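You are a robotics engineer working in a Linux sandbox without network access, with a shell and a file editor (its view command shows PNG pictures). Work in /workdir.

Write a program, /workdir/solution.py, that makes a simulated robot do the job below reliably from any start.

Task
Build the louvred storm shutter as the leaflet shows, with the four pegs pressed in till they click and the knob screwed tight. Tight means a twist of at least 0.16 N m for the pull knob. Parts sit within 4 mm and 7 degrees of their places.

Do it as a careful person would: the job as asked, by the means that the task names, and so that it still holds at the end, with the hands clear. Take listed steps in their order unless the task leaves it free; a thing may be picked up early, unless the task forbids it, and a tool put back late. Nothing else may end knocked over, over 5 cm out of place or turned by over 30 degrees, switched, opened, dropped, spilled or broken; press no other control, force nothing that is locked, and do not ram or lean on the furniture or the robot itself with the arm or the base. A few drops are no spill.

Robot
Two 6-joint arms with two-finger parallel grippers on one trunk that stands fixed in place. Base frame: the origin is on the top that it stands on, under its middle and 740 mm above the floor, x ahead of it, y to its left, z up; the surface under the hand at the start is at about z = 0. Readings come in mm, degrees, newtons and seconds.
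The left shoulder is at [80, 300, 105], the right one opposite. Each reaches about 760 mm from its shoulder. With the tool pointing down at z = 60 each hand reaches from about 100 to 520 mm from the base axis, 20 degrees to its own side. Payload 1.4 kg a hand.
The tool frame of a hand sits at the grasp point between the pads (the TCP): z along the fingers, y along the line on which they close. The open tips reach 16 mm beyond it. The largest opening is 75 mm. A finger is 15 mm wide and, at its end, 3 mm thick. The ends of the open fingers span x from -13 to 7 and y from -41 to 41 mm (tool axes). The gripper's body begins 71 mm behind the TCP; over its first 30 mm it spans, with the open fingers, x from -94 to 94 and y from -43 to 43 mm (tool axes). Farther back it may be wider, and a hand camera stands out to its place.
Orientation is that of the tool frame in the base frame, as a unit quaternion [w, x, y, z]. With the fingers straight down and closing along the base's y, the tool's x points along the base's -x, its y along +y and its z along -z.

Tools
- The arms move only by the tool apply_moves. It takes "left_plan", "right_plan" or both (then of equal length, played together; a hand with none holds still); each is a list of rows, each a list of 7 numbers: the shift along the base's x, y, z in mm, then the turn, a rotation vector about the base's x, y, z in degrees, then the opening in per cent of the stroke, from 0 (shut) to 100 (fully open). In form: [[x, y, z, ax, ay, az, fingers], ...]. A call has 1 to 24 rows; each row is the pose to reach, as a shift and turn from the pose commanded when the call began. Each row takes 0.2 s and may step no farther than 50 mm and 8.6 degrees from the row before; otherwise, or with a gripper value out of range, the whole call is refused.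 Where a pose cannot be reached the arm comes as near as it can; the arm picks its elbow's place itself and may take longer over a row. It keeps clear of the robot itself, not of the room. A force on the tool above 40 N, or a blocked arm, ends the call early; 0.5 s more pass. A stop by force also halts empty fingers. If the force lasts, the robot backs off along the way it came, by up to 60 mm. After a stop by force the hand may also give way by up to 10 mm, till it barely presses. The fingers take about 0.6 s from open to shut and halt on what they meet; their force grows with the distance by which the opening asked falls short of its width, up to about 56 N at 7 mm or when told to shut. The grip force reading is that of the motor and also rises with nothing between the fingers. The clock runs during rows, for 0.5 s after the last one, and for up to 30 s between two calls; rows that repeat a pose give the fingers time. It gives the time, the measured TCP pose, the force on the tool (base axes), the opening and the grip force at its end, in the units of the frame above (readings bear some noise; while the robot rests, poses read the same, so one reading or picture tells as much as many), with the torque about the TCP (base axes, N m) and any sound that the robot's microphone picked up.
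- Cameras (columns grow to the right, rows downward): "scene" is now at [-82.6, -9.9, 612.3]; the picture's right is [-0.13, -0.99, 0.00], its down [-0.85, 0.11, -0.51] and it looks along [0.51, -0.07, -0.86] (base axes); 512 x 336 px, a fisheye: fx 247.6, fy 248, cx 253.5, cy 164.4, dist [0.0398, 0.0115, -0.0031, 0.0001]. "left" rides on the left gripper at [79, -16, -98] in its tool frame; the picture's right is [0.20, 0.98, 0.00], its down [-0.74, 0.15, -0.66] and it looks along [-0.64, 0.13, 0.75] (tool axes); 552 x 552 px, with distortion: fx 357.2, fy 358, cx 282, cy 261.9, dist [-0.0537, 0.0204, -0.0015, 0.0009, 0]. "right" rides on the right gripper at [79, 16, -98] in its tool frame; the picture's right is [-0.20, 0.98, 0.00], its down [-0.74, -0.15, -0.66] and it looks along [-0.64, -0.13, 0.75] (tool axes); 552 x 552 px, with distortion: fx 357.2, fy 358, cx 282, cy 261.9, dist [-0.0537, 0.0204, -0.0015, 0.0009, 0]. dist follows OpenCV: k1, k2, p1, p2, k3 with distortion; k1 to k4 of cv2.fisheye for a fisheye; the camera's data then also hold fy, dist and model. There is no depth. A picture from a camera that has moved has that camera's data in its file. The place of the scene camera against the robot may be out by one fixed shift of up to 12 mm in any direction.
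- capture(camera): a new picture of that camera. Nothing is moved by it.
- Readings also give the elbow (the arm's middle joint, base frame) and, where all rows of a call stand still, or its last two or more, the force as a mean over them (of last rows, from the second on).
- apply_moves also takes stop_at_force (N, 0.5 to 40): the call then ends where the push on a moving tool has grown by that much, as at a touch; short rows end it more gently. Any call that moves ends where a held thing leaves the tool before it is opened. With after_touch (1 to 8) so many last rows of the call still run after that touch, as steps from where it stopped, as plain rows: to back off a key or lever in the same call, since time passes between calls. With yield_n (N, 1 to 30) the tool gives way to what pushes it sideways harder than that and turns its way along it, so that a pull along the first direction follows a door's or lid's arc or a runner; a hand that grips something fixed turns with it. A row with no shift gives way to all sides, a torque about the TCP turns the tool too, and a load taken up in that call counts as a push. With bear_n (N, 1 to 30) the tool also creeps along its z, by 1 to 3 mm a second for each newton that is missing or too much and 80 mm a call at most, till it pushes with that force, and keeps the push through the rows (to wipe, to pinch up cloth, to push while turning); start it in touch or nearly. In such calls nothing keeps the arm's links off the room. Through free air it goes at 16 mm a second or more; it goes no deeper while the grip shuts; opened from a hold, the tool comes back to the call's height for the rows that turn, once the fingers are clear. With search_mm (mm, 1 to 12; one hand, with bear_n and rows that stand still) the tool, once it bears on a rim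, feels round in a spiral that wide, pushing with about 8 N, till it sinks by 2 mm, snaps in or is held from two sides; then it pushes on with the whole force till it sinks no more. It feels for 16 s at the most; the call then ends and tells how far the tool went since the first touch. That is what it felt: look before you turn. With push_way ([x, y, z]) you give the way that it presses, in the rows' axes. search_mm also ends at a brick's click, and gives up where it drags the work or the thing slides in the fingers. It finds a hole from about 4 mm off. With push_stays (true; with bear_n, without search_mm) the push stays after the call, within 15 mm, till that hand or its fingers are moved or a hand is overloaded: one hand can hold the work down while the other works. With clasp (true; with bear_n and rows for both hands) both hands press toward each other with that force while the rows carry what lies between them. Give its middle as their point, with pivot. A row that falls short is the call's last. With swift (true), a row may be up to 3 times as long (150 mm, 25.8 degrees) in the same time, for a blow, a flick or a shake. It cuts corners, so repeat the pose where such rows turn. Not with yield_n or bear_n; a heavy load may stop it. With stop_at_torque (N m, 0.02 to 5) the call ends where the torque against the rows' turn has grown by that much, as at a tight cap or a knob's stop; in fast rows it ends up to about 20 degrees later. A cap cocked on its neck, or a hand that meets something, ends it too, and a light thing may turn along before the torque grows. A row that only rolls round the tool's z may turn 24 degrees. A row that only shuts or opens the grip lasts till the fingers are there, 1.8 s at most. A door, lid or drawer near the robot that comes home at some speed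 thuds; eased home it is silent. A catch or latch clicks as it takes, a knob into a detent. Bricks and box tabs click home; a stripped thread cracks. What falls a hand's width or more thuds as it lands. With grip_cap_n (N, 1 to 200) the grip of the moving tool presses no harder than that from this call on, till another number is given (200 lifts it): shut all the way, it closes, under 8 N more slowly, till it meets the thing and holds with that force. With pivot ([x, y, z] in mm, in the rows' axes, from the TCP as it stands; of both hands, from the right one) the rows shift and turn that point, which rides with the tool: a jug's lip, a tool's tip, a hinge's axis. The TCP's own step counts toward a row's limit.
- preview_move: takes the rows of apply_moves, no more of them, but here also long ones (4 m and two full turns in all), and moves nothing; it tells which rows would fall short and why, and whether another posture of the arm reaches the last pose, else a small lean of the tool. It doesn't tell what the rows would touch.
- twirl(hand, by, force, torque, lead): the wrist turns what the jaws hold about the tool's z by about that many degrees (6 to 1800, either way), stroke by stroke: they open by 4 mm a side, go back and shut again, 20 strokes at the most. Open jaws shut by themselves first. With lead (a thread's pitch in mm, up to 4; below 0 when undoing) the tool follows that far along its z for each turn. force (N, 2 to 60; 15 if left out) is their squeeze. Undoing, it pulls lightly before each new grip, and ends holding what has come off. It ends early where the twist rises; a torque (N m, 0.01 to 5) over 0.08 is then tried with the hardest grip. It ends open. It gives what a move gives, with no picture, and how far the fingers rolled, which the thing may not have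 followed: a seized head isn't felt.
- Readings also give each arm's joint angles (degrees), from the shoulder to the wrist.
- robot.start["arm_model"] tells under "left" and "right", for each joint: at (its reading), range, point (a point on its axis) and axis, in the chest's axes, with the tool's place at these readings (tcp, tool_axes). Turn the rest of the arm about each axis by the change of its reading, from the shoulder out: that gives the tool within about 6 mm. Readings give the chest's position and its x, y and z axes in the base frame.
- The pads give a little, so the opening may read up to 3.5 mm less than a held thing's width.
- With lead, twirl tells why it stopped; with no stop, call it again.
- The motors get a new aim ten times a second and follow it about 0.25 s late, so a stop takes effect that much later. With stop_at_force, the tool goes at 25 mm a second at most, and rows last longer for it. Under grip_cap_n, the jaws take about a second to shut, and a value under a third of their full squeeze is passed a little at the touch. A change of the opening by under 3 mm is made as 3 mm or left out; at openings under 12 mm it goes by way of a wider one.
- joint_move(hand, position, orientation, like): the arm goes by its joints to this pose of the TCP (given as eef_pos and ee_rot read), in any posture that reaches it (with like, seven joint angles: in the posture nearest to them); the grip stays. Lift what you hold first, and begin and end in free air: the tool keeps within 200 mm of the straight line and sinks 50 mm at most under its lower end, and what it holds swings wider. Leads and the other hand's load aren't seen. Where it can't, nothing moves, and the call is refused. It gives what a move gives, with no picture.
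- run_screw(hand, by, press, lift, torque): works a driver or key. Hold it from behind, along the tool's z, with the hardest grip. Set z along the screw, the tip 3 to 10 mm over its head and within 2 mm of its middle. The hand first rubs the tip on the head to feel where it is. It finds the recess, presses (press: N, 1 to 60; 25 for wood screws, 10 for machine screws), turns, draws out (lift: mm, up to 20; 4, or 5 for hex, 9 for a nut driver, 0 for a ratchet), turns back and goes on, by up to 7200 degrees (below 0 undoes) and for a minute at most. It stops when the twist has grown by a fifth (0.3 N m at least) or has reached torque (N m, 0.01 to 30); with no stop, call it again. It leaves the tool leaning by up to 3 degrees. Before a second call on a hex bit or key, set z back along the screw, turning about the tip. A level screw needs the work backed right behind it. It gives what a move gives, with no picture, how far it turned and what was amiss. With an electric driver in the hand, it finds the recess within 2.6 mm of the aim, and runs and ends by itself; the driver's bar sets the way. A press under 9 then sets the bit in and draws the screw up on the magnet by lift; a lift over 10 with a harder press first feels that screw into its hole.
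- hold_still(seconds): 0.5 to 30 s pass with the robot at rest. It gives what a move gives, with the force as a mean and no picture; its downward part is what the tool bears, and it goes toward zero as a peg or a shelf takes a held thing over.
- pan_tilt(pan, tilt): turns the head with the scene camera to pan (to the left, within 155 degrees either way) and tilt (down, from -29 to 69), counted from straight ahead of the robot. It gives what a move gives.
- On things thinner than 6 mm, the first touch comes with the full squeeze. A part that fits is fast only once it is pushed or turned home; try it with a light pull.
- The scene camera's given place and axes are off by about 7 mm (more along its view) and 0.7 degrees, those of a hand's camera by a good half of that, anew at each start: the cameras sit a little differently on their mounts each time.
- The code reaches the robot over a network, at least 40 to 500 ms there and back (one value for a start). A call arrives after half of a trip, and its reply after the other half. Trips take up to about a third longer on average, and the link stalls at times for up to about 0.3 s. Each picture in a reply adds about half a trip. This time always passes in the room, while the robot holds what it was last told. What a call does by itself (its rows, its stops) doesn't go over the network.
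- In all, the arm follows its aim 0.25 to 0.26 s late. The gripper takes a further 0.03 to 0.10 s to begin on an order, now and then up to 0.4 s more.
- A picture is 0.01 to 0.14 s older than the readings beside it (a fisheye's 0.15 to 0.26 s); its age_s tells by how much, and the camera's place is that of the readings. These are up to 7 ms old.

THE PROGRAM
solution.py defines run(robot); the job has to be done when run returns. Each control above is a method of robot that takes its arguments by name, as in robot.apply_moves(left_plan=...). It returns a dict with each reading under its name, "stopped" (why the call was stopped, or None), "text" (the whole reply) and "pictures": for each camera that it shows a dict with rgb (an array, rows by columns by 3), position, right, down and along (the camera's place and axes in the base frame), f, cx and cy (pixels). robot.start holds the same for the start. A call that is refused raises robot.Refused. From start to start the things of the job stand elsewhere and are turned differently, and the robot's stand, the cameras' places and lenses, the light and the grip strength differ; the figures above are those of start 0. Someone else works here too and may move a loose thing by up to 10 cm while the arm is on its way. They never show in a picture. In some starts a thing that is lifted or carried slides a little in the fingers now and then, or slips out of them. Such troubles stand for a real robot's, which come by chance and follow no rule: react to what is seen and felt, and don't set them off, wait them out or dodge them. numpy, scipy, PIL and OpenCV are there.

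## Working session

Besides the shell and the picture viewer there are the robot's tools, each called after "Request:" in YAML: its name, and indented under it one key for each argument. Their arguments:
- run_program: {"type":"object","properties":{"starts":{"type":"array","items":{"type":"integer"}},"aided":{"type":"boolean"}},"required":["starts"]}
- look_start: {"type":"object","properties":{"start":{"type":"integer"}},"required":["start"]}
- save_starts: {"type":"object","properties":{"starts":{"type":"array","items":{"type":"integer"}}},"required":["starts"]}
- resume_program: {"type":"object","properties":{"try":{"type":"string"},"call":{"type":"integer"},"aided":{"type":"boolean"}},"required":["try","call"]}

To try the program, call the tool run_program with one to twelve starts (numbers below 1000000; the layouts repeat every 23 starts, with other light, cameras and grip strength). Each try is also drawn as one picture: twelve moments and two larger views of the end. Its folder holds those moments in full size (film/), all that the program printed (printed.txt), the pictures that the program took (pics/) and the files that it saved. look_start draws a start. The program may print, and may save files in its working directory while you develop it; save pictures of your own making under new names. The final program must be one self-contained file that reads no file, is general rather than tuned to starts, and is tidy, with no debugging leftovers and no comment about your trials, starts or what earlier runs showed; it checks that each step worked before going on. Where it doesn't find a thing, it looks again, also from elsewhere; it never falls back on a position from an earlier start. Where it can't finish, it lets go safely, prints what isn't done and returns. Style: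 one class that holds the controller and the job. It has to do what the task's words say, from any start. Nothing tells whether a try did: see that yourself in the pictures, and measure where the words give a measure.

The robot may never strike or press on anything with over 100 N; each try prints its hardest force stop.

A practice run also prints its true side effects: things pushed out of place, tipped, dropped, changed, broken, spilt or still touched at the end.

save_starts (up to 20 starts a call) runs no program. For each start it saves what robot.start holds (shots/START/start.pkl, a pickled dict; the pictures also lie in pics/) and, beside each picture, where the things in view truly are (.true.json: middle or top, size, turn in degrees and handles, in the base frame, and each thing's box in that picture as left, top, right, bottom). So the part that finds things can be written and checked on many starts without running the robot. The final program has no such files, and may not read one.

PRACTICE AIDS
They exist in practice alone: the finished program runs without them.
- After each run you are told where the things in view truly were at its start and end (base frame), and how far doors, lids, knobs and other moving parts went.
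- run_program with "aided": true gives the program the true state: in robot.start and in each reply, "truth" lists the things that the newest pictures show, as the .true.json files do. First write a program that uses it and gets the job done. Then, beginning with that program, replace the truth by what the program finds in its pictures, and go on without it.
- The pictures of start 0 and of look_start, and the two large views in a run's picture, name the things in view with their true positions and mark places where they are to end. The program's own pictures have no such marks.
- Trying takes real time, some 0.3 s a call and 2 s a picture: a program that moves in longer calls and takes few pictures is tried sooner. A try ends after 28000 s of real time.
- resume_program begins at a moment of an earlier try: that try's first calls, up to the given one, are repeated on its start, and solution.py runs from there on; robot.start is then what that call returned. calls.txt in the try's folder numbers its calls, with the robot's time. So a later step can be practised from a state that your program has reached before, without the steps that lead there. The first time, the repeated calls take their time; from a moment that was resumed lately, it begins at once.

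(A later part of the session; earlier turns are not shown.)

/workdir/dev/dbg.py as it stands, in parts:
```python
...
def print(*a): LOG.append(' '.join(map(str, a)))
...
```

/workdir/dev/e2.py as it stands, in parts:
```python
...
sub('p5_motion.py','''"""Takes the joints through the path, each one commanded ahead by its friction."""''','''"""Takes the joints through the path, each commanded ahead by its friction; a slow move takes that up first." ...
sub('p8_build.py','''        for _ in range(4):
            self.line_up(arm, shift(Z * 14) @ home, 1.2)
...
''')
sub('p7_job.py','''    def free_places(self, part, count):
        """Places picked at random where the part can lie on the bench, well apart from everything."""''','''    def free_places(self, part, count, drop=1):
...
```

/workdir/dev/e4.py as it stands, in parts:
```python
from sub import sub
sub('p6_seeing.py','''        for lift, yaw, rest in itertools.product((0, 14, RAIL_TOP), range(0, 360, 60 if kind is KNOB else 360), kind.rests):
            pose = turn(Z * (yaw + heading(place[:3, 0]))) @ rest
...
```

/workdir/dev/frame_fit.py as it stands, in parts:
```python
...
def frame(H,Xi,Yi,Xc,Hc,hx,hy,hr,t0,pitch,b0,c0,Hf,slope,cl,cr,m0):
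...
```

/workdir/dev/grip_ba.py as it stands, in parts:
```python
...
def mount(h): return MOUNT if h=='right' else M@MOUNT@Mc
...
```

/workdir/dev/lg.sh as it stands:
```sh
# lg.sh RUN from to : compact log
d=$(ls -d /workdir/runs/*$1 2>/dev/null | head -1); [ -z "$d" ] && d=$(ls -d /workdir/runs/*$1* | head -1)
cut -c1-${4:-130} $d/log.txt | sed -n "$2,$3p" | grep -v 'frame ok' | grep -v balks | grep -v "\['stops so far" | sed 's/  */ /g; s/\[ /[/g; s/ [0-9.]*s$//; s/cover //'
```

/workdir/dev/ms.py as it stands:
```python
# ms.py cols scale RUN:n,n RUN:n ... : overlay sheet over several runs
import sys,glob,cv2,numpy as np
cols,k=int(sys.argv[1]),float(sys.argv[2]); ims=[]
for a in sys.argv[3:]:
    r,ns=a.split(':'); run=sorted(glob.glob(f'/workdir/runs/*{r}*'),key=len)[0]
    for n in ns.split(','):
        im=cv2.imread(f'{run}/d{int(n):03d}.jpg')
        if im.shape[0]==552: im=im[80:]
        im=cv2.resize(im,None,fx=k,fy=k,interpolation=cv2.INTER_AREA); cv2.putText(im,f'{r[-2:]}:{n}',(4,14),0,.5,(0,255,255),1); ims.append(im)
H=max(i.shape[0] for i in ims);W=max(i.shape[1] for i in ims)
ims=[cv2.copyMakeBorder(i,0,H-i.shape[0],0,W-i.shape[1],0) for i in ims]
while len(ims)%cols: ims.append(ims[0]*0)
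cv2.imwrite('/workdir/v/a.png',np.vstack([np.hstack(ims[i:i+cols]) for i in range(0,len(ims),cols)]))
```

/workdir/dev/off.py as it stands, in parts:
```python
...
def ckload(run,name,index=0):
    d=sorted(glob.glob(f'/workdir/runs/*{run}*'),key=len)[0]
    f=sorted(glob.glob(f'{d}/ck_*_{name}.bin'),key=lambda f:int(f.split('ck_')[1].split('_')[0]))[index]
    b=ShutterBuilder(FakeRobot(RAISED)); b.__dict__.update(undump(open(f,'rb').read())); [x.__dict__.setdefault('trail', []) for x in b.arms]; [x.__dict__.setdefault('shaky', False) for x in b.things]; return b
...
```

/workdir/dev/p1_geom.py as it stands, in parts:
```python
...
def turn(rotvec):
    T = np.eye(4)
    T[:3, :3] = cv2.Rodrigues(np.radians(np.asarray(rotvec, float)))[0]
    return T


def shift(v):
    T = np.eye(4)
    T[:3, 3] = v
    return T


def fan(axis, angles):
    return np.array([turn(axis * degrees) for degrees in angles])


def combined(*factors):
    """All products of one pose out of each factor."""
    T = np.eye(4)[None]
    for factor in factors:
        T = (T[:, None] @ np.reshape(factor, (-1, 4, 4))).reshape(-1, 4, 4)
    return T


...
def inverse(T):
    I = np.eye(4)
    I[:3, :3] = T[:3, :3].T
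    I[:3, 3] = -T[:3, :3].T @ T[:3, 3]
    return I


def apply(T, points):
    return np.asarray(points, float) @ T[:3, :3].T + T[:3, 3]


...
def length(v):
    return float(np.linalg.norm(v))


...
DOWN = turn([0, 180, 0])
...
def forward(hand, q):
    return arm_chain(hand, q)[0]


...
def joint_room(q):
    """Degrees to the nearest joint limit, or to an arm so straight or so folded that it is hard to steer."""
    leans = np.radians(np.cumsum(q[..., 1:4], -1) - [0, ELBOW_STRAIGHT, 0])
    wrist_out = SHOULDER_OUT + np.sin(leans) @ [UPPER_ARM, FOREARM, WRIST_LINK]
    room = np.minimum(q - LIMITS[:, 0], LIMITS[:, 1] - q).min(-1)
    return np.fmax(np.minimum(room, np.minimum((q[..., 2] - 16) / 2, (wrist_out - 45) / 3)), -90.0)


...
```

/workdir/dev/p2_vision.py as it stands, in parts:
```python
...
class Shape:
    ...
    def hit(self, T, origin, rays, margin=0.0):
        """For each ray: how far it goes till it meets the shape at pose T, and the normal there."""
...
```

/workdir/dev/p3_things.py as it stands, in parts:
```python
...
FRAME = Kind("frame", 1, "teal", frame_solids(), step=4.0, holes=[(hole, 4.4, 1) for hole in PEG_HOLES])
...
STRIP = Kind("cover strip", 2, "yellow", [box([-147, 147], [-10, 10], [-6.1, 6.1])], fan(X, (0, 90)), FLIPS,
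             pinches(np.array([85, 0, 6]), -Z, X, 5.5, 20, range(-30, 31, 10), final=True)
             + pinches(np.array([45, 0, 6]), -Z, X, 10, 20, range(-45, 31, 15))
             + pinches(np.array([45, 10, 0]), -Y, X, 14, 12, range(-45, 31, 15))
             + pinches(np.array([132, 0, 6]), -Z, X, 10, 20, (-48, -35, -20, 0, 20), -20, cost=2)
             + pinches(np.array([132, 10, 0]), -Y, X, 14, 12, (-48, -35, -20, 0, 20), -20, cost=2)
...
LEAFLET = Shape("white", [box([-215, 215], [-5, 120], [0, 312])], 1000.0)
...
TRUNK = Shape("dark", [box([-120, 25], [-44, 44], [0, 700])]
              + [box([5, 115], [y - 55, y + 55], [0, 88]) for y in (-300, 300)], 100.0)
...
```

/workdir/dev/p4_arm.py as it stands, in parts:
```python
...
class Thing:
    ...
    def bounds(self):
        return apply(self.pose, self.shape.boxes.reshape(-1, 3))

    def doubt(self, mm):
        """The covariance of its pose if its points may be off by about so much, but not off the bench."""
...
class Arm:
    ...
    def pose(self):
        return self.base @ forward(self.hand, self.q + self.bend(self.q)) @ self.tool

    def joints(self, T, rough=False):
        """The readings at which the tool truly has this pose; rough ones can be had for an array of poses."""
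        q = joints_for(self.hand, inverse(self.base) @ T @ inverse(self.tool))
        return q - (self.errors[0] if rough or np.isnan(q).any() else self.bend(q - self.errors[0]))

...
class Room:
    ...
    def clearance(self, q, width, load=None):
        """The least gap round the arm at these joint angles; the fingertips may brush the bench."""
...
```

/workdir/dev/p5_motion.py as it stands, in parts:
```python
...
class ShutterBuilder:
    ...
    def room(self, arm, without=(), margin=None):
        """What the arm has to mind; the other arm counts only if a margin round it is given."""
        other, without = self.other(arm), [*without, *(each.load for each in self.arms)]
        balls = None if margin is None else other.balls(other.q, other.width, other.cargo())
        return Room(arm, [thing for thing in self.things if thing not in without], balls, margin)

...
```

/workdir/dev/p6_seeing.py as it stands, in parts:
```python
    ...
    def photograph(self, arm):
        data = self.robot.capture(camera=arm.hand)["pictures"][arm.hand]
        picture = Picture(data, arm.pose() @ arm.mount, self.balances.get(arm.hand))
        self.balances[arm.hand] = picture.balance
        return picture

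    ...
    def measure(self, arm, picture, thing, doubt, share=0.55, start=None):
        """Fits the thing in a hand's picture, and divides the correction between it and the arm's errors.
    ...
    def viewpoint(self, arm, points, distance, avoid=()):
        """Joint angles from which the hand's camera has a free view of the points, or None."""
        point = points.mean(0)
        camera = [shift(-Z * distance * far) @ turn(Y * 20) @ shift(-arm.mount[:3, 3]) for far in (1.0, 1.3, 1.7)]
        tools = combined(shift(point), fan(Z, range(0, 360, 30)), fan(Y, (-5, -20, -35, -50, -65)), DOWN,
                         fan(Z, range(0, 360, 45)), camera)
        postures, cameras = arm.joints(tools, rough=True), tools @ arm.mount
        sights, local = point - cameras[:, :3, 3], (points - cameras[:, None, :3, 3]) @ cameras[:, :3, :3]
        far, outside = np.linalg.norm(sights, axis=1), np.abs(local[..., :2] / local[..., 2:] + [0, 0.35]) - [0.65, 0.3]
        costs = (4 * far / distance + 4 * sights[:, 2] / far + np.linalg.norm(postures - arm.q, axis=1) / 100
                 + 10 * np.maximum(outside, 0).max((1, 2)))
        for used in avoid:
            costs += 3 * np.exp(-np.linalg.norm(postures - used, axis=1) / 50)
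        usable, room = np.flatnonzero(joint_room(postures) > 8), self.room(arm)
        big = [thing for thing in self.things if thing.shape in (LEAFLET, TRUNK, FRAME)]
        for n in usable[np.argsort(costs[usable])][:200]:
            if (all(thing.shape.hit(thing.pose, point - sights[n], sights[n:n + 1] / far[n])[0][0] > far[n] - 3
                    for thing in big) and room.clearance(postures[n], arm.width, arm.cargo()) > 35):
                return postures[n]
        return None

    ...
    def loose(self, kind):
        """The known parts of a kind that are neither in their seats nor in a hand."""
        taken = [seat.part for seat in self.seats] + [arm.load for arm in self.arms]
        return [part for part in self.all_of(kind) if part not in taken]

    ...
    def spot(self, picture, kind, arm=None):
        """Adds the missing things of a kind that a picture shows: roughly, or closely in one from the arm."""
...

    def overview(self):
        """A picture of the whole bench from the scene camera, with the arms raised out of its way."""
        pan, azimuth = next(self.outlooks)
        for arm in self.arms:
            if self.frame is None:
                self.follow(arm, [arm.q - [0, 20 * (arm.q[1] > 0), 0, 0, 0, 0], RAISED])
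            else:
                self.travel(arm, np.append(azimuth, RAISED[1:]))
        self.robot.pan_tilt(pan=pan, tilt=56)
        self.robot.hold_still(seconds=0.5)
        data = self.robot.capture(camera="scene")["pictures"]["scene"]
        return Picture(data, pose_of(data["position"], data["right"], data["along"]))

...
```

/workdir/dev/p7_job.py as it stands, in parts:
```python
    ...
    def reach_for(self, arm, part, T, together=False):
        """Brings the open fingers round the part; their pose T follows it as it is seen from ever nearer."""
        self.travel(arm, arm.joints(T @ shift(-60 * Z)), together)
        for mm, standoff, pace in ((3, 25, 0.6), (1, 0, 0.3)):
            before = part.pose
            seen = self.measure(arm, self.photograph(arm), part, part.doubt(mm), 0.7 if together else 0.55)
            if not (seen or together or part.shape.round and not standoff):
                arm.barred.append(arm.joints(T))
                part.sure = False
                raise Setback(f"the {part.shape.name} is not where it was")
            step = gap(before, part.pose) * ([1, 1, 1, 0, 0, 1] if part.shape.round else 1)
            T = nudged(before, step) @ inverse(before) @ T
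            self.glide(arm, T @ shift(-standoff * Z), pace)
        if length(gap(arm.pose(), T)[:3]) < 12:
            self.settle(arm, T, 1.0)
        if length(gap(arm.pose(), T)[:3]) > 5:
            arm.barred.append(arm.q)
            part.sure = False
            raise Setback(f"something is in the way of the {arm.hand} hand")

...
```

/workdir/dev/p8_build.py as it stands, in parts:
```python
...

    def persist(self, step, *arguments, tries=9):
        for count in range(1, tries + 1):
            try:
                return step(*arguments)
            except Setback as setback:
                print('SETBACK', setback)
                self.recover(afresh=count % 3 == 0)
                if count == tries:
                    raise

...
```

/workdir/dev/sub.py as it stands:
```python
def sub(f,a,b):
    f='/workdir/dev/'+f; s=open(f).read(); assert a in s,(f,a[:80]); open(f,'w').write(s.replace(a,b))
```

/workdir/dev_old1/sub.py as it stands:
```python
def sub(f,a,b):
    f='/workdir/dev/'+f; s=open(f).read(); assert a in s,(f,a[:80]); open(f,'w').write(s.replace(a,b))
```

View /workdir/v/a.png

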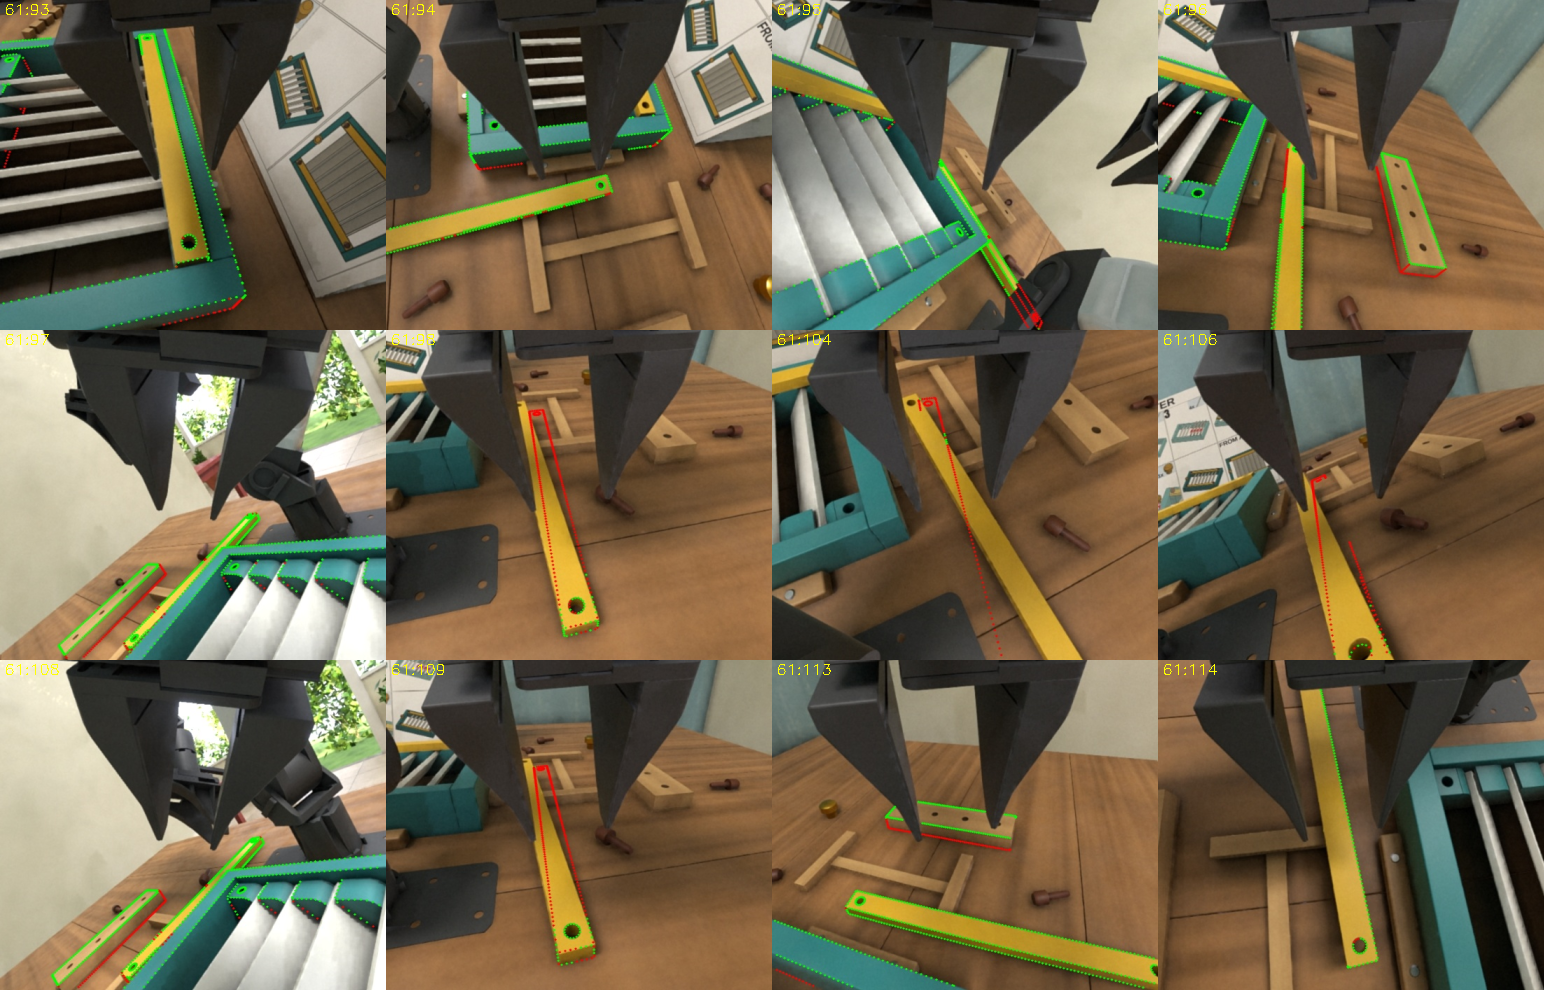

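```bash
cd /workdir/dev; cat off.py | head -60; cat t43.py; ls ../runs/037_start61/ck_*strip*
```

```text
# offline harness: loads the dev parts
import pickle,glob,json,os,sys,time
for f in ('p1_geom','p2_vision','p3_things','p4_arm'): pass
exec(''.join(open(f'/workdir/dev/{f}.py').read() for f in ('p1_geom','p2_vision','p3_things','p4_arm','p5_motion','p6_seeing','p7_job','p8_build')))
np.set_printoptions(precision=2,suppress=True,linewidth=170)
class FakeRobot:
    Refused=KeyError
    def __init__(s,q): s.start={h+'_joint angles':np.insert(q,2,0) for h in HANDS}; s.start.update({h+'_width':75. for h in HANDS}); s.start['text']=''
def grid(ims,cols,out='/workdir/v/a.png'):
    ims=list(ims)
    H=max(i.shape[0] for i in ims);W=max(i.shape[1] for i in ims)
    ims=[cv2.copyMakeBorder(i,0,H-i.shape[0],0,W-i.shape[1],0) for i in ims]
    while len(ims)%cols: ims.append(ims[0]*0)
    cv2.imwrite(out,np.vstack([np.hstack(ims[i:i+cols]) for i in range(0,len(ims),cols)]))
def mapimage(b,pics,k=.6):
    best=np.ones(MAP.shape[:2]); im=np.zeros(MAP.shape,np.float32)
    for p in pics:
        px=p.project(MAP+12*Z); off=np.abs(2*px/(p.size-1)-1).max(-1); u=off<best; best[u]=off[u]; im[u]=p.sample(p.rgb,px)[u]
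    im=np.clip(im[...,::-1]*1.3,0,255).astype(np.uint8)
    for t in b.things:
        if t.shape in (TRUNK,FRAME): continue
        for so in t.shape.solids[:1 if t.shape is LEAFLET else 9]:
            P=(apply(t.pose,so)[:,1::-1]-MAP[0,0,1::-1])/CELL
            cv2.polylines(im,[cv2.convexHull((P*8).astype(np.int32))],True,(0,255,0) if t.shape is not PEG else (255,255,0),1,cv2.LINE_AA,3)
    c=int((b.frame.pose[1,3]+1100)/2); im=im[:,max(c-390,0):c+300]
    return cv2.resize(im[::-1,::-1],None,fx=k,fy=k,interpolation=cv2.INTER_AREA)

SH={k.name:k for k in (FRAME,SLAT,STRIP,PEG,KNOB,RACK,BLOCK,REST)}; SH.update(leaflet=LEAFLET,trunk=TRUNK,wall=WALL,holder=HOLDER,battens=BATTENS,stud=STUD)
def layout(n):
    b=ShutterBuilder(FakeRobot(RAISED)); L=pickle.load(open(f'/workdir/dev/lay{n}.pkl','rb')); b.bench=L[-1][1]
    b.things=[Thing(SH[k],T@turn(X*-30*(k=='leaflet'))) for k,T in L[:-1]]; b.frame=b.all_of(FRAME)[0]; b.lay_out_seats()
    for a in b.arms: a.errors*=0
    if b.all_of(RACK): b.unpack(b.all_of(RACK)[0])
    return b
def chain_text(b,chain):
    o=[]
    for c in chain[1:-1]:
        if isinstance(c,Place): o.append('@')
        else:
            gs=chain[0].kind.grasps; o.append(c[0].hand[0].upper()+str(gs.index(c[1]) if c[1] in gs else 'h'))
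    return '>'.join(o)
import zlib
_src=open('/workdir/dev/dbg.py').read(); exec(_src[_src.index('def statics'):_src.index('CK = None')])
def ckload(run,name,index=0):
    d=sorted(glob.glob(f'/workdir/runs/*{run}*'),key=len)[0]
    f=sorted(glob.glob(f'{d}/ck_*_{name}.bin'),key=lambda f:int(f.split('ck_')[1].split('_')[0]))[index]
    b=ShutterBuilder(FakeRobot(RAISED)); b.__dict__.update(undump(open(f,'rb').read())); [x.__dict__.setdefault('trail', []) for x in b.arms]; [x.__dict__.setdefault('shaky', False) for x in b.things]; return b
def why(b,part,seat):
    kind=part.shape
    print('part',part.pose[:3,3],'x',part.pose[:3,0],'z',part.pose[:3,2],'sure',part.sure,'r',[round(length((part.pose[:3,3]-arm_base(h))[:2])) for h in HANDS])
    print('  near',[(getattr(t.shape,'name','?'),t.pose[:3,3].round().tolist(),round(heading(t.pose[:3,0]))) for t in b.things if t is not part and length(t.pose[:2,3]-part.pose[:2,3])<230])
    for nm,place in (('pick',Place(kind,part.pose)),('seat',seat)):
        for a in b.arms:
            room=b.room(a,[part]); o=[]
            for gi,g in enumerate(kind.grasps):
                if place is seat and not g.final: continue
                t=b.tools_at(place,g); e=b.ease(a,t).min() if len(t) else np.inf
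                if e<np.inf: o.append(f'{gi}:{e:.1f}/{b.best_tool(a,room,place,g)[0]:.1f}')
            print('  ',nm,a.hand,' '.join(o))
def stored(run,n):
# t43 RUN seat idx kind n,n,n : re-run spot on stored pictures
from off import *
b=ckload(sys.argv[1],sys.argv[2],int(sys.argv[3])); kind={'peg':PEG,'strip':STRIP,'knob':KNOB,'slat':SLAT}[sys.argv[4]]; V=len(sys.argv)>6
real=b.best_fit
def bf(*a,**k):
    f=real(*a,**k)
    if V: print(f'{f.share:.2f}/{f.ends:.1f} n{f.count}',f.pose[:3,3].round(),end=' | ')
    return f
b.best_fit=bf
for n in map(int,sys.argv[5].split(',')):
    for k in b.loose(kind): b.things.remove(k)
    e,p=stored(sys.argv[1],n); a=b.arms[e['hand']=='right']; a.q=e['q']; a.width=e['width']; a.load=None; p.pose=a.pose()@a.mount
    b.see_frame(a,p); b.spot(p,kind,a); print('\n>',n,[(t.pose[:3,3].round().tolist(),round(float(t.pose[2,2]),2),round(float(t.score),2),t.shaky) for t in b.loose(kind)])
if V: print([(getattr(t.shape,'name','?'),t.pose[:3,3].round().tolist(),t.sure) for t in b.things if t.shape in (REST,BLOCK)])
../runs/037_start61/ck_442_coverstrip1.bin
../runs/037_start61/ck_491_coverstrip2.bin
../runs/037_start61/ck_512_coverstrip2.bin
../runs/037_start61/ck_587_coverstrip2.bin
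../runs/037_start61/ck_638_coverstrip2.bin
../runs/037_start61/ck_700_coverstrip2.bin
../runs/037_start61/ck_722_coverstrip2.bin
../runs/037_start61/ck_782_coverstrip2.bin
```

```bash
cd /workdir/dev; cat > t48.py <<'E'
from off import *
b=ckload('037_start61','coverstrip2',1); s=b.loose(STRIP)[0]; print(s.pose[:3,3], s.pose[:3,0]); arm=b.arms[1]; points=s.bounds(); distance=290
point = points.mean(0)
camera = [shift(-Z * distance * far) @ turn(Y * 20) @ shift(-arm.mount[:3, 3]) for far in (1.0, 1.3, 1.7)]
tools = combined(shift(point), fan(Z, range(0, 360, 30)), fan(Y, (-5, -20, -35, -50, -65)), DOWN, fan(Z, range(0, 360, 45)), camera)
postures, cameras = arm.joints(tools, rough=True), tools @ arm.mount
us=np.flatnonzero(joint_room(postures)>8); print(len(tools),len(us)); room=b.room(arm)
big = [thing for thing in b.things if thing.shape in (LEAFLET, TRUNK, FRAME)]
for n in us[::4]:
    sight=point-cameras[n,:3,3]; far=length(sight)
    print(postures[n].round(), round(far), [int(t.shape.hit(t.pose, point-sight, sight[None]/far)[0][0]>far-3) for t in big], round(room.clearance(postures[n],75)))
print(b.viewpoint(arm,points,290))
E
python t48.py | tail -40; time python t43.py 037_start61 coverstrip2 1 strip 98,104,106,109
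```

```text
[ 146.1  -439.64   16.68] [1.   0.09 0.02]
1440 1
[115.  48. 137.  79.  94.  -1.] 290 [0, 1, 1] -153
None

> 98 [([143.0, -442.0, 9.0], 1.0, 0.88, True)]

> 104 [([150.0, -439.0, 17.0], 1.0, 0.97, True)]

> 106 [([91.0, -445.0, 15.0], 1.0, 0.62, True)]

> 109 [([143.0, -442.0, 8.0], 1.0, 0.9, True)]
real	1m15.514s
user	1m12.766s
sys	0m0.516s
```

```bash
cd /workdir/dev; for a in 62:287 63:441 68:308 71:612 74:281 64:261 73:207; do s=${a%:*}; n=${a#*:}; echo "== $s"; sh lg.sh 037_start$s $((n-3)) $((n+9)) 110 | grep -v "block ok\|rest ok\|^SETB\|^peg\|^strip"; done
```

```text
== 62
 #94 r knob ok n52 0.95/0.8 x1 d [-3. 1. -0.6 -0.2 0.8 0.2]
 plan @[441. -305.]>R0>@[419. 229.] t824
 #95 r peg NO n0 0.00/0.0 x7 d [0. 0. 0. 0. 0. 0.]
 look_at [441. -305. 8.] peg
 #96 r frame NO n8 0.89/0.0 x1 d [0. 0.1 0.2 0. -0. -0. ]
 forget peg [441. -305. 8.]
 #96 r peg ok n79 0.90/0.9 x1 d [0.1 0.9 0.1 -0.5 -1.1 -0.6]
 plan @[496. -283.]>R2>@[450. -216.]>L3>@[419. 229.] t842
 #97 r peg ok n56 0.95/1.0 x1 d [-2.2 -1. -1.4 -4.1 -2.8 0.5]
 #98 r peg ok n52 0.96/1.0 x1 d [0.5 -0.1 -0.3 1.2 0.7 -0.1]
 #99 r peg* NO n25 0.71/0.6 x4 d [1.1 1.1 -0.3 0.1 -0.1 -0. ]
== 63
 plan @[457. -221.]>R24>@[208. 112.]>L1>@[228. -278.] t1113
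 #144 r peg NO n0 0.00/0.0 x7 d [0. 0. 0. 0. 0. 0.]
 look_at [457. -221. 24.] peg
 forget peg [457. -221. 24.]
 look_at [457. -221. 10.] None
 survey [('?', [605.0, -220.0]), ('frame', [316.0, -141.0]), ('peg', [226.0, -6.0]), ('peg', [406.0, -277.0])
 look_at [457. -221. 59.] None
== 68
 #111 r peg ok n77 0.85/0.9 x3 d [-5. 6.4 -2. 0.6 3.8 1.4]
 plan @[387. -521.]>R1>@[416. 76.] t1034
 #112 r peg NO n29 0.33/0.4 x7 d [-2.3 1.1 -0.2 -0.1 0.3 1.9]
 look_at [387. -521. 8.] peg
 #113 r frame NO n0 0.00/0.0 x1 d [0. 0. 0. 0. 0. 0.]
 forget peg [387. -521. 8.]
 #113 r peg ok n74 0.93/0.9 x1 d [1.3 -2.1 -0.2 0.6 3.5 3. ]
 plan @[381. -514.]>R4>@[416. 76.] t1047
 #114 r peg ok n39 0.75/0.8 x7 d [1.4 -0.6 0.6 -2.8 -0.2 0.6]
 #115 r peg ok n33 0.65/0.7 x3 d [0.2 -0.2 0.4 -0.2 -0.2 -0. ]
== 71
 plan @[409. -515.]>R38>@[132. -666.]>R25>@[504. -432.]>R4>@[223. -391.] t1417
 #177 r peg NO n28 0.27/0.3 x6 d [-1.1 -0.2 -0.1 0.6 0.4 -0.1]
 look_at [409. -515. 8.] peg
 forget peg [409. -515. 8.]
 look_at [409. -515. 10.] None
 survey [('?', [614.0, -254.0]), ('frame', [313.0, -255.0]), ('strip', [401.0, -257.0]), ('peg', [404.0
 look_at [409. -515. 59.] None
== 74
 #100 r peg ok n73 0.80/0.9 x2 d [0.3 -1.2 0.1 0.3 0.2 -4.8]
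 plan @[40. -479.]>R0>@[391. -118.] t806
 #101 r peg NO n7 0.09/0.0 x7 d [0.4 -0.2 -0. 0. -0.1 -0.2]
 look_at [40. -479. 8.] peg
 #102 r frame NO n0 0.00/0.0 x1 d [0. 0. 0. 0. 0. 0.]
 forget peg [40. -479. 8.]
 #102 r peg ok n61 0.84/0.9 x1 d [1. -0.9 0. 1.3 -0.4 -2.3]
 #102 r peg ok n65 0.82/0.9 x1 d [0.4 -1. -0.1 -0.5 -0.6 -0.2]
 plan @[53. -577.]>R1>@[391. -118.] t826
 #103 r peg ok n75 0.82/0.9 x1 d [0.1 0.9 -0.1 5.8 1. -1.1]
 #104 r peg ok n72 0.83/0.9 x1 d [0.1 0.2 -0. -0.4 -0.1 0.1]
== 64
 plan @[136. -596.]>R3>@[219. -263.] t766
 #85 r strip ok n165 0.91/1.0 x1 d [-0.7 -0. -0.7 0.2 0.5 -0.2]
 #86 r strip NO n1 0.01/0.0 x14 d [0. 0.1 -0.1 0. -0. 0. ]
 look_at [136. -596. 7.] strip
 forget strip [136. -596. 7.]
 #87 r peg ok n84 0.97/1.0 x1 d [0.8 0.2 0.2 -0.2 -1.1 0.1]
 #87 r strip ok n193 0.99/1.0 x1 d [0.3 2.6 -3.5 -0.2 -2.2 -0.5]
 look_at [128. -515. 6.] strip
 forget strip [128. -515. 6.]
== 73
 plan @[180. -483.]>R4>@[392. -253.] t610
 #68 r strip ok n111 0.98/1.0 x1 d [-2.1 -1.9 -0.4 0.4 -0.1 0.5]
 #69 r strip NO n3 0.02/0.2 x15 d [-0.8 0.3 -0.1 -0.1 0. -0. ]
 look_at [178. -485. 18.] strip
 forget strip [178. -485. 18.]
 forget peg [152. -558. 8.]
 #70 r strip ok n219 0.99/0.9 x1 d [-9.2 7.1 5.9 -1.2 0.1 -1. ]
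 #70 r peg ok n110 0.95/0.9 x1 d [-0.2 -0.1 -0.1 -0.4 -0.7 -2.7]
 look_at [107. -491. 12.] strip
```

```bash
cd /workdir/dev; cat > e.py <<'E'
from sub import sub
sub('p6_seeing.py','''        camera = [shift(-Z * distance * far) @ turn(Y * 20) @ shift(-arm.mount[:3, 3]) for far in (1.0, 1.3, 1.7)]
''','''        camera = combined([shift(-Z * distance * far) for far in (0.7, 1.0, 1.3, 1.7)], fan(X, (-20, 0, 20)),
                          turn(Y * 20) @ shift(-arm.mount[:3, 3]))
''')
sub('p6_seeing.py','''        costs = (4 * far / distance + 4 * sights[:, 2] / far + np.linalg.norm(postures - arm.q, axis=1) / 100
                 + 10 * np.maximum(outside, 0).max((1, 2)))
''','''        costs = (4 * np.abs(far / distance - 1) + 4 * sights[:, 2] / far + np.linalg.norm(postures - arm.q, axis=1) / 100
                 + 10 * np.maximum(outside, 0).max((1, 2)) + 4 * np.abs(local[..., 0] / local[..., 2]).min(1))
''')
sub('p7_job.py','''            before = part.pose
            seen = self.measure(arm, self.photograph(arm), part, part.doubt(mm), 0.7 if together else 0.55)
            if not (seen or together or part.shape.round and not standoff):
                arm.barred.append(arm.joints(T))
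                part.sure = False
''','''            before, picture = part.pose, self.photograph(arm)
            seen = self.measure(arm, picture, part, part.doubt(mm), 0.7 if together else 0.55)
            if not (seen or together or part.shape.round and not standoff):
                if not self.spot_again(arm, picture, part):
                    arm.barred.append(arm.joints(T))
''')
sub('p6_seeing.py','''    def overview(self):''','''    def spot_again(self, arm, picture, part):
        """Looks all over a close picture for a part that is not where it was thought to be; gives whether it is in it."""
        self.things.remove(part)
        known = list(self.things)
        self.spot(picture, part.shape, arm)
        for found in self.things[len(known):]:
            if length(found.pose[:3, 3] - part.pose[:3, 3]) < 20:
                found.shaky = False
                return True
        self.things.append(part)
        part.sure = False
        return False

    def overview(self):''')
sub('p8_build.py','tries=9)','tries=12)')
E
python e.py; grep -n "def combined" -A8 p1_geom.py; cat > t48.py <<'E'
from off import *
b=ckload('037_start61','coverstrip2',1); s=b.loose(STRIP)[0]
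for arm in b.arms:
  for pts,d in ((s.bounds(),290),(np.array([[150,-440,8.]]),200),(np.array([[400,-440,8.]]),200),(b.frame.pose[None,:3,3]+49*Z,260)):
    t=time.time(); q=b.viewpoint(arm,pts,d)
    if q is None: print(None); continue
    C=forward(arm.hand,q+arm.errors[0])@arm.mount; l=apply(inverse(C),pts); print(arm.hand,q.round(),C[:3,3].round(),round(length(l.mean(0))),(l[:,:2]/l[:,2:]).round(2).tolist(),round(time.time()-t,2))
E
python t48.py
```

```text
39:def combined(*factors):
40-    """All products of one pose out of each factor."""
41-    T = np.eye(4)[None]
42-    for factor in factors:
43-        T = (T[:, None] @ np.reshape(factor, (-1, 4, 4))).reshape(-1, 4, 4)
44-    return T
45-
46-
47-def random_turns(count, random):
left [ 79.  29.  66.  25.  83. 102.] [  42. -248.  328.] 380 [[0.62, -0.8], [0.08, -0.01]] 0.01
left [ 77.  47.  60.  13.  81. 100.] [  78. -307.  223.] 263 [[0.29, -0.32]] 0.03
left [  69.   64.   33.   29.   90. -103.] [ 401. -236.  171.] 261 [[-0.05, -0.39]] 0.02
left [52. 33. 58. 70. 64. 82.] [ 221. -129.  292.] 260 [[-0.09, -0.4]] 0.01
right [-75. -37. 114.  79.  94. -36.] [   3. -357.  258.] 293 [[-0.02, -0.89], [0.88, -0.16]] 0.01
right [-15. -21. 133.  72. 104. -72.] [ 140. -456.  208.] 201 [[0.06, -0.37]] 0.02
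right [  -2.   14.  101.   63.  106. -106.] [ 414. -451.  202.] 194 [[0.05, -0.38]] 0.02
right [ 38. -39. 119.  76.  95. -62.] [ 188. -341.  262.] 260 [[0.06, -0.39]] 0.01
```

```bash
cd /workdir/dev; cat > e.py <<'E'
from sub import sub
sub('p6_seeing.py','''        known = list(self.things)
        self.spot(picture, part.shape, arm)
        for found in self.things[len(known):]:
            if length(found.pose[:3, 3] - part.pose[:3, 3]) < 20:
                found.shaky = False
                return True
        self.things.append(part)
        part.sure = False
        return False
''','''        known, part.sure = len(self.things), False
        self.spot(picture, part.shape, arm)
        found = self.things[known:]
        for each in found:
            each.shaky &= length(each.pose[:3, 3] - part.pose[:3, 3]) > 20
        self.things += [] if found else [part]
        return bool(found)
''')
E
python e.py; sh lg.sh 037_start71 228 400 120
```

```text
 miss 2.0 [1.06 -0.05 0.94 0.13 -0.37 -0.18]
 lowered [-0.63 0.92 4.22 -0.12 0.02 -0.3 ]
 lowered [0.66 2.01 3.66 -0.12 -0.36 -0.36]
 lowered [0.79 0.27 6.68 0.87 -0.25 -0.45]
 lowered [-1.49 -0.49 5.46 -0.02 -0.13 -0.47]
 #76 r strip* ok n103 0.80/0.2 x9 d [-0.1 -0.3 -1.6 -1.1 -0. 0.1]
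 now [-1.59 -2.62 4.47 -1.83 -0.24 -0.42] [50.75 41.39]
 lowered [-0.82 2.19 -4.36 -0.38 0.42 0.74]
 #77 r strip* ok n103 0.80/0.3 x9 d [0. -0.1 0.1 0.1 -0.1 -0. ]
 miss 6.4 [0.17 3.3 4.05 0.4 -0.22 -0.72]
 #78 r strip* ok n102 0.80/0.2 x15 d [0.1 0. -0.2 -0.2 -0.1 -0. ]
 miss 1.4 [-0.07 -0.79 0.69 0.15 0.13 -0.08]
 lowered [-0.41 1.07 4.71 -0.04 -0.05 -0.06]
 lowered [0.01 2.2 3.71 -0.03 -0.26 -0.18]
 lowered [1.63 -0.26 6.83 0.74 -0.36 -0.54]
 lowered [-0.66 -1.22 5.93 0.34 -0.25 -0.55]
 #79 r strip* ok n110 0.87/0.5 x10 d [-0.1 -0.8 -1.6 -1.4 -0. 0. ]
 now [-1.3 -3.59 4.66 -1.69 -0.23 -0.48] [50.6 41.93]
 lowered [-1.02 1.5 -1.68 -0.35 0.3 0.25]
 #80 r strip* ok n108 0.86/0.5 x9 d [0.1 -0.2 -0.1 -0.1 -0.1 -0. ]
 miss 5.3 [-0.05 4.28 1.57 0.56 -0.03 -0.19]
 #81 r strip* ok n99 0.80/0.5 x9 d [0. -0.6 -0.1 -0.1 -0.1 -0. ]
 miss 1.3 [-0.06 0.82 0.07 0.24 0.05 0.22]
 lowered [0.06 0.43 5.34 -0.03 -0.12 -0.16]
 lowered [0.26 4.65 4.81 -0.12 -0.41 0.09]
 lowered [1.16 0.86 7.5 1.35 -0.42 -0.25]
 lowered [-0.81 -0.18 6.24 0.56 -0.34 -0.26]
 #82 r strip* ok n105 0.81/0.4 x11 d [-0.2 -0.4 -1.9 -1.5 0. 0.1]
 now [-1.62 -1.84 4.96 -1.56 -0.29 -0.13] [50.55 42.57]
 lowered [-0.71 2.63 -2.22 -0.21 0.24 0.37]
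SETBACK the strip does not go down between the rails
strip 1 t679 call386
 plan @[399. -255.]>Rh>@[403. -256.] t679
 #83 r strip* ok n104 0.81/0.4 x12 d [0. -0.2 -0.1 -0. -0.1 -0. ]
 miss 21.7 [-0.62 2.01 -21.41 -0.06 -0.16 0.11]
 #84 r strip* ok n104 0.81/0.4 x9 d [0. -0.4 -0.1 -0.1 -0.1 -0. ]
 miss 2.1 [0.22 0.79 -1.76 0.03 0.3 0.03]
 lowered [1.09 -2.31 4.79 -0.54 -0.31 -0.49]
 lowered [0.09 0.84 3.25 -0.59 -0.42 0.12]
 lowered [1.6 -1.59 6.7 0.76 -0.52 -0.3 ]
 lowered [-0.69 -2.61 6.13 0.16 -0.45 -0.3 ]
 #85 r strip* ok n108 0.82/0.2 x9 d [-0.1 -0.7 -1.2 -1.1 0. 0. ]
 now [-1.07 -5.42 5.15 -1.61 -0.42 -0.29] [50.87 42.63]
 lowered [-0.22 1.1 -1.95 -0.42 0.08 0.32]
 #86 r strip* ok n105 0.80/0.1 x11 d [0.1 0.1 -0.2 -0.1 -0. -0. ]
 miss 5.5 [-0.1 3.93 2.16 0.61 0.01 -0.36]
 #87 r strip* ok n100 0.77/0.0 x14 d [0. 0.1 -0.1 -0.1 -0. -0. ]
 miss 2.7 [1.85 -1.13 0.99 0.08 -0.22 -0.12]
 lowered [-0.5 0.34 5.8 -0.02 -0.2 0.11]
 lowered [0.61 1.44 5.27 -0.02 -0.56 -0.21]
 lowered [0.63 -0.08 7.32 0.84 -0.47 -0.22]
 lowered [-1.33 -1.1 6.18 0.24 -0.39 -0.22]
 #88 r strip* ok n113 0.83/0.1 x9 d [-0.1 -0.6 -1.6 -1.2 -0. 0.1]
 now [-1.88 -3.45 5.05 -1.62 -0.4 -0.17] [50.79 42.51]
 lowered [-0.2 0.83 -5.76 -0.67 0.7 0.22]
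 #89 r strip* ok n105 0.78/0.1 x14 d [0.1 0.1 -0. -0. -0. -0. ]
 miss 9.0 [-0.82 4.39 5.66 0.85 -0.47 -0.27]
 #90 r strip* ok n108 0.80/0.2 x14 d [0. -0. -0.2 -0.1 -0.1 -0. ]
 miss 1.5 [-0.63 0.59 -0.23 0.13 0.19 0.27]
 lowered [-0.4 1.03 3.59 0.02 0.13 -0.12]
 lowered [-1.25 4.71 2.64 -0.05 -0.12 0.39]
 lowered [0.84 2.59 7.78 1.59 -0.2 -0.1 ]
 lowered [-1.08 1.29 7.24 1.09 -0.21 -0.11]
 #91 r strip* NO n114 0.70/0.1 x14 d [-0.2 -0.7 -2.3 -1.9 -0. 0.1]
 #91 r strip* ok n102 0.84/0.6 x4 d [1.3 -3. -6.8 -5.1 -3.5 -0.6]
 now [-0.74 -3.03 0.82 -4.63 -3.57 -0.68] [54.15 30.75]
 lowered [0.52 1.52 -0.68 -0.39 -0.14 0.37]
SETBACK the strip does not go down between the rails
strip 1 t741 call426
 plan @[400. -255.]>Rh>@[403. -256.] t741
 #92 r strip* ok n125 0.84/0.5 x9 d [-0.1 0. 0.2 -0.1 0. -0.1]
 miss 22.4 [0.01 -0.65 -20.82 -0.58 -0.19 0.2 ]
 #93 r strip* ok n120 0.82/0.5 x9 d [0. 0.2 -0. -0. 0. -0. ]
 miss 1.7 [0.31 -0.52 -0.89 -0.26 0.09 0.16]
 lowered [-0.06 0.47 6.77 0.34 -0.36 -0.08]
 lowered [1.59 -0.11 5.66 0.4 -0.67 0.37]
 lowered [1.3 2.4 7.8 -0.45 -0.77 0.31]
 lowered [-0.51 3.8 7.27 0.03 -0.64 0.4 ]
 #94 r strip* NO n122 0.73/0.4 x14 d [0.5 -11.1 -1.1 -0.1 -0.1 0.5]
 #94 r strip* ok n123 0.83/0.6 x1 d [1.4 -1.5 2.5 -1.3 -3.5 0.8]
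 now [0.84 3.87 10.22 -0.53 -4.16 1.16] [50.48 53.19]
 lowered [0.29 -1.49 -1.03 0.35 -0.3 -0.23]
 #95 r strip* NO n115 0.71/0.2 x14 d [0. -0.3 0.3 -0.4 -0.1 0.1]
 #95 r strip* ok n122 0.82/0.5 x9 d [-1.5 2.7 -4.5 3.2 3.9 -1. ]
 miss 17.7 [0.58 -6.81 5.89 -3.69 -3.48 1.26]
 #96 r strip* ok n120 0.81/0.4 x11 d [-0. 0.1 -0. 0.1 0. -0. ]
 miss 1.4 [0.94 -0.88 0.33 -0.03 -0.47 -0.01]
 lowered [0.25 1.83 4.18 0.2 -0.37 0.09]
 lowered [0.21 -2.47 3.7 0.15 -0.13 -0.22]
 lowered [0.14 -0.38 9.31 -1.01 -0.72 0.28]
 lowered [-1.83 0.98 8.03 -0.36 -0.46 0.45]
 #97 r strip* ok n108 0.77/0.5 x14 d [0.7 0.1 -1.3 1.4 -0.1 0.5]
 now [-1.25 2.63 7.28 1.69 -0.61 0.91] [53.24 44.54]
 lowered [1.03 -1.29 -0.74 0.22 -0.04 0.11]
 #98 r strip* ok n117 0.86/0.5 x10 d [-0.1 8.5 -1. 0.6 0.1 -0.1]
 miss 13.7 [-1.82 -12.87 1.92 -0.94 0.13 0.07]
 #99 r strip* ok n120 0.91/0.7 x9 d [0. 4.2 -0.4 0.2 0. -0. ]
 miss 4.7 [0.44 -4.63 -0.28 -0.15 -0.11 0.1 ]
 #100 r strip* ok n114 0.86/0.6 x9 d [0. 0.1 0. 0. -0. 0. ]
 miss 1.6 [1.21 -0.34 0.51 -0.02 -0.38 -0.08]
 lowered [-0.28 0.79 5.37 0.11 -0.21 0.48]
 lowered [1.13 -2.79 5.26 0.07 -0.34 -0.07]
 lowered [0.28 0.96 9.45 -1.31 -0.98 0.5 ]
 lowered [-1.43 2.17 8.26 -0.37 -0.6 0.74]
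 #101 r strip* ok n107 0.90/0.8 x1 d [0.5 0.2 -0.6 1. -0.1 0.4]
 now [-1.21 3.84 8.49 1.24 -0.71 1.12] [53.28 46.91]
 lowered [0.34 -1.5 -1.27 0.44 -0.14 -0.15]
SETBACK the strip does not go down between the rails
 forget strip [164. -724. 12.]
strip 1 t823 call465
 look_at [164. -724. 10.] None
 #102 r peg block ok n72 0.80/0.6 x3 d [2.9 -0.8 -2.9 -0.5 0.5 0.6]
 #102 r strip ok n73 1.00/1.0 x1 d [2.2 0.9 -5. -0.2 0.3 -0.4]
 look_at [146. -727. 15.] strip
 #103 r frame NO n0 0.00/0.0 x1 d [0. 0. 0. 0. 0. 0.]
 forget strip [146. -727. 15.]
 forget peg [318. -754. 8.]
 #103 r strip ok n344 0.99/1.0 x1 d [-1.7 0.4 -0.3 -1.9 -0.1 -0.4]
 #103 r peg ok n83 0.92/0.9 x1 d [1.9 -1.9 0.4 2.4 -2.6 -3.6]
 plan @[373. -538.]>R3>@[403. -256.] t840
 #104 r strip ok n169 0.90/0.7 x1 d [0.6 -0. 4.5 1.5 -0.2 -0.1]
 #105 r strip ok n132 0.89/0.0 x9 d [0.1 0.1 0.2 0.8 0. -0.1]
 #106 r strip* ok n88 0.75/0.0 x15 d [0.1 -0.2 1.2 -0.1 0. 0. ]
 plan @[373. -537.]>Rh>@[403. -256.] t852
 #107 r strip* ok n92 0.78/0.1 x15 d [-0. -0.3 0.4 0.1 0. 0. ]
 miss 24.3 [-0.04 3.62 -23.85 -0.05 -0. 0.31]
 #108 r strip* ok n94 0.79/0.2 x15 d [-0. 0.1 0.4 0.3 -0.1 0. ]
 miss 2.4 [0.32 -0.24 -1.35 -0.39 0.13 -0.06]
 lowered [0.78 -0.48 0.12 -0.02 -0.2 -0.27]
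 lowered [-1.92 6.27 -1.07 -0.08 0.39 0.56]
 lowered [-0.56 4.29 1.88 1.52 0.29 0.2 ]
 lowered [-2.33 4.26 -0.24 1.02 0.57 -0.01]
 #109 r strip* ok n88 0.75/0.2 x15 d [0.1 0.1 0. 0.2 -0.1 -0. ]
 now [-2.61 2.79 0.65 0.52 0.41 0.02] [40.94 43.57]
 #110 r strip ok n124 0.98/1.0 x1 d [-2.6 -1.2 0. 0. -0. -0.3]
 seated [-1.16 2.53 -0.01 -0.02 -0.01 -0.29]
strip 2 t876 call493
 plan @[150. -728.]>R5>@[224. -255.] t876
 #111 r strip ok n117 0.85/0.9 x1 d [-0. 0.9 0.2 0.7 0. 0. ]
 #112 r strip ok n118 0.90/1.0 x1 d [-0.5 0.2 -0.2 0.6 0.1 -0. ]
 TEXT 904.9 ['stopped in row 7 (right hand): the held thing left the tool; the commanded pose is now the measured one'
SETBACK the right arm was stopped: stopped in row 7 (right hand): the held thing left the tool; the commanded pose is no
```

```bash
cd /workdir/dev; sh lg.sh 037_start71 212 228 120; python ms.py 4 0.7 037_start71:70,71,72,73,75,76,99,101,104,105,107,109
```

```text
 look_at [222. -483. 19.] strip
 forget strip [222. -483. 19.]
 #70 r peg block ok n137 0.67/0.8 x3 d [0.1 -0.2 0.3 -0.1 -0.1 0.2]
 #70 r strip ok n341 1.00/1.0 x1 d [3.7 -7.9 -13.4 -2.6 3.7 3.9]
 plan @[222. -483.]>R3>@[403. -256.] t588
 #71 r strip ok n144 0.70/0.1 x14 d [-0. -6.9 2.6 1.4 0.2 -0.9]
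 #72 r strip ok n120 0.79/0.0 x15 d [-0.1 -0.1 0. 0.1 0.1 0. ]
 #73 r strip* ok n84 0.75/0.1 x15 d [-0.2 0.1 -1.4 0.2 0.6 -0.1]
 plan @[221. -489.]>Rh>@[403. -256.] t615
 #74 r strip* NO n84 0.71/0.2 x15 d [-0. 1.9 -0.2 -0.3 -0. 0. ]
 #74 r strip* ok n98 0.77/0.2 x25 d [-0. -2.1 -0.5 -0.3 0.4 0. ]
 miss 23.9 [0.31 2.54 -23.54 0.08 -0.31 -0.3 ]
 #75 r strip* ok n96 0.77/0.2 x15 d [0. 0.1 -0.2 -0.1 -0. -0. ]
 miss 2.0 [1.06 -0.05 0.94 0.13 -0.37 -0.18]
```

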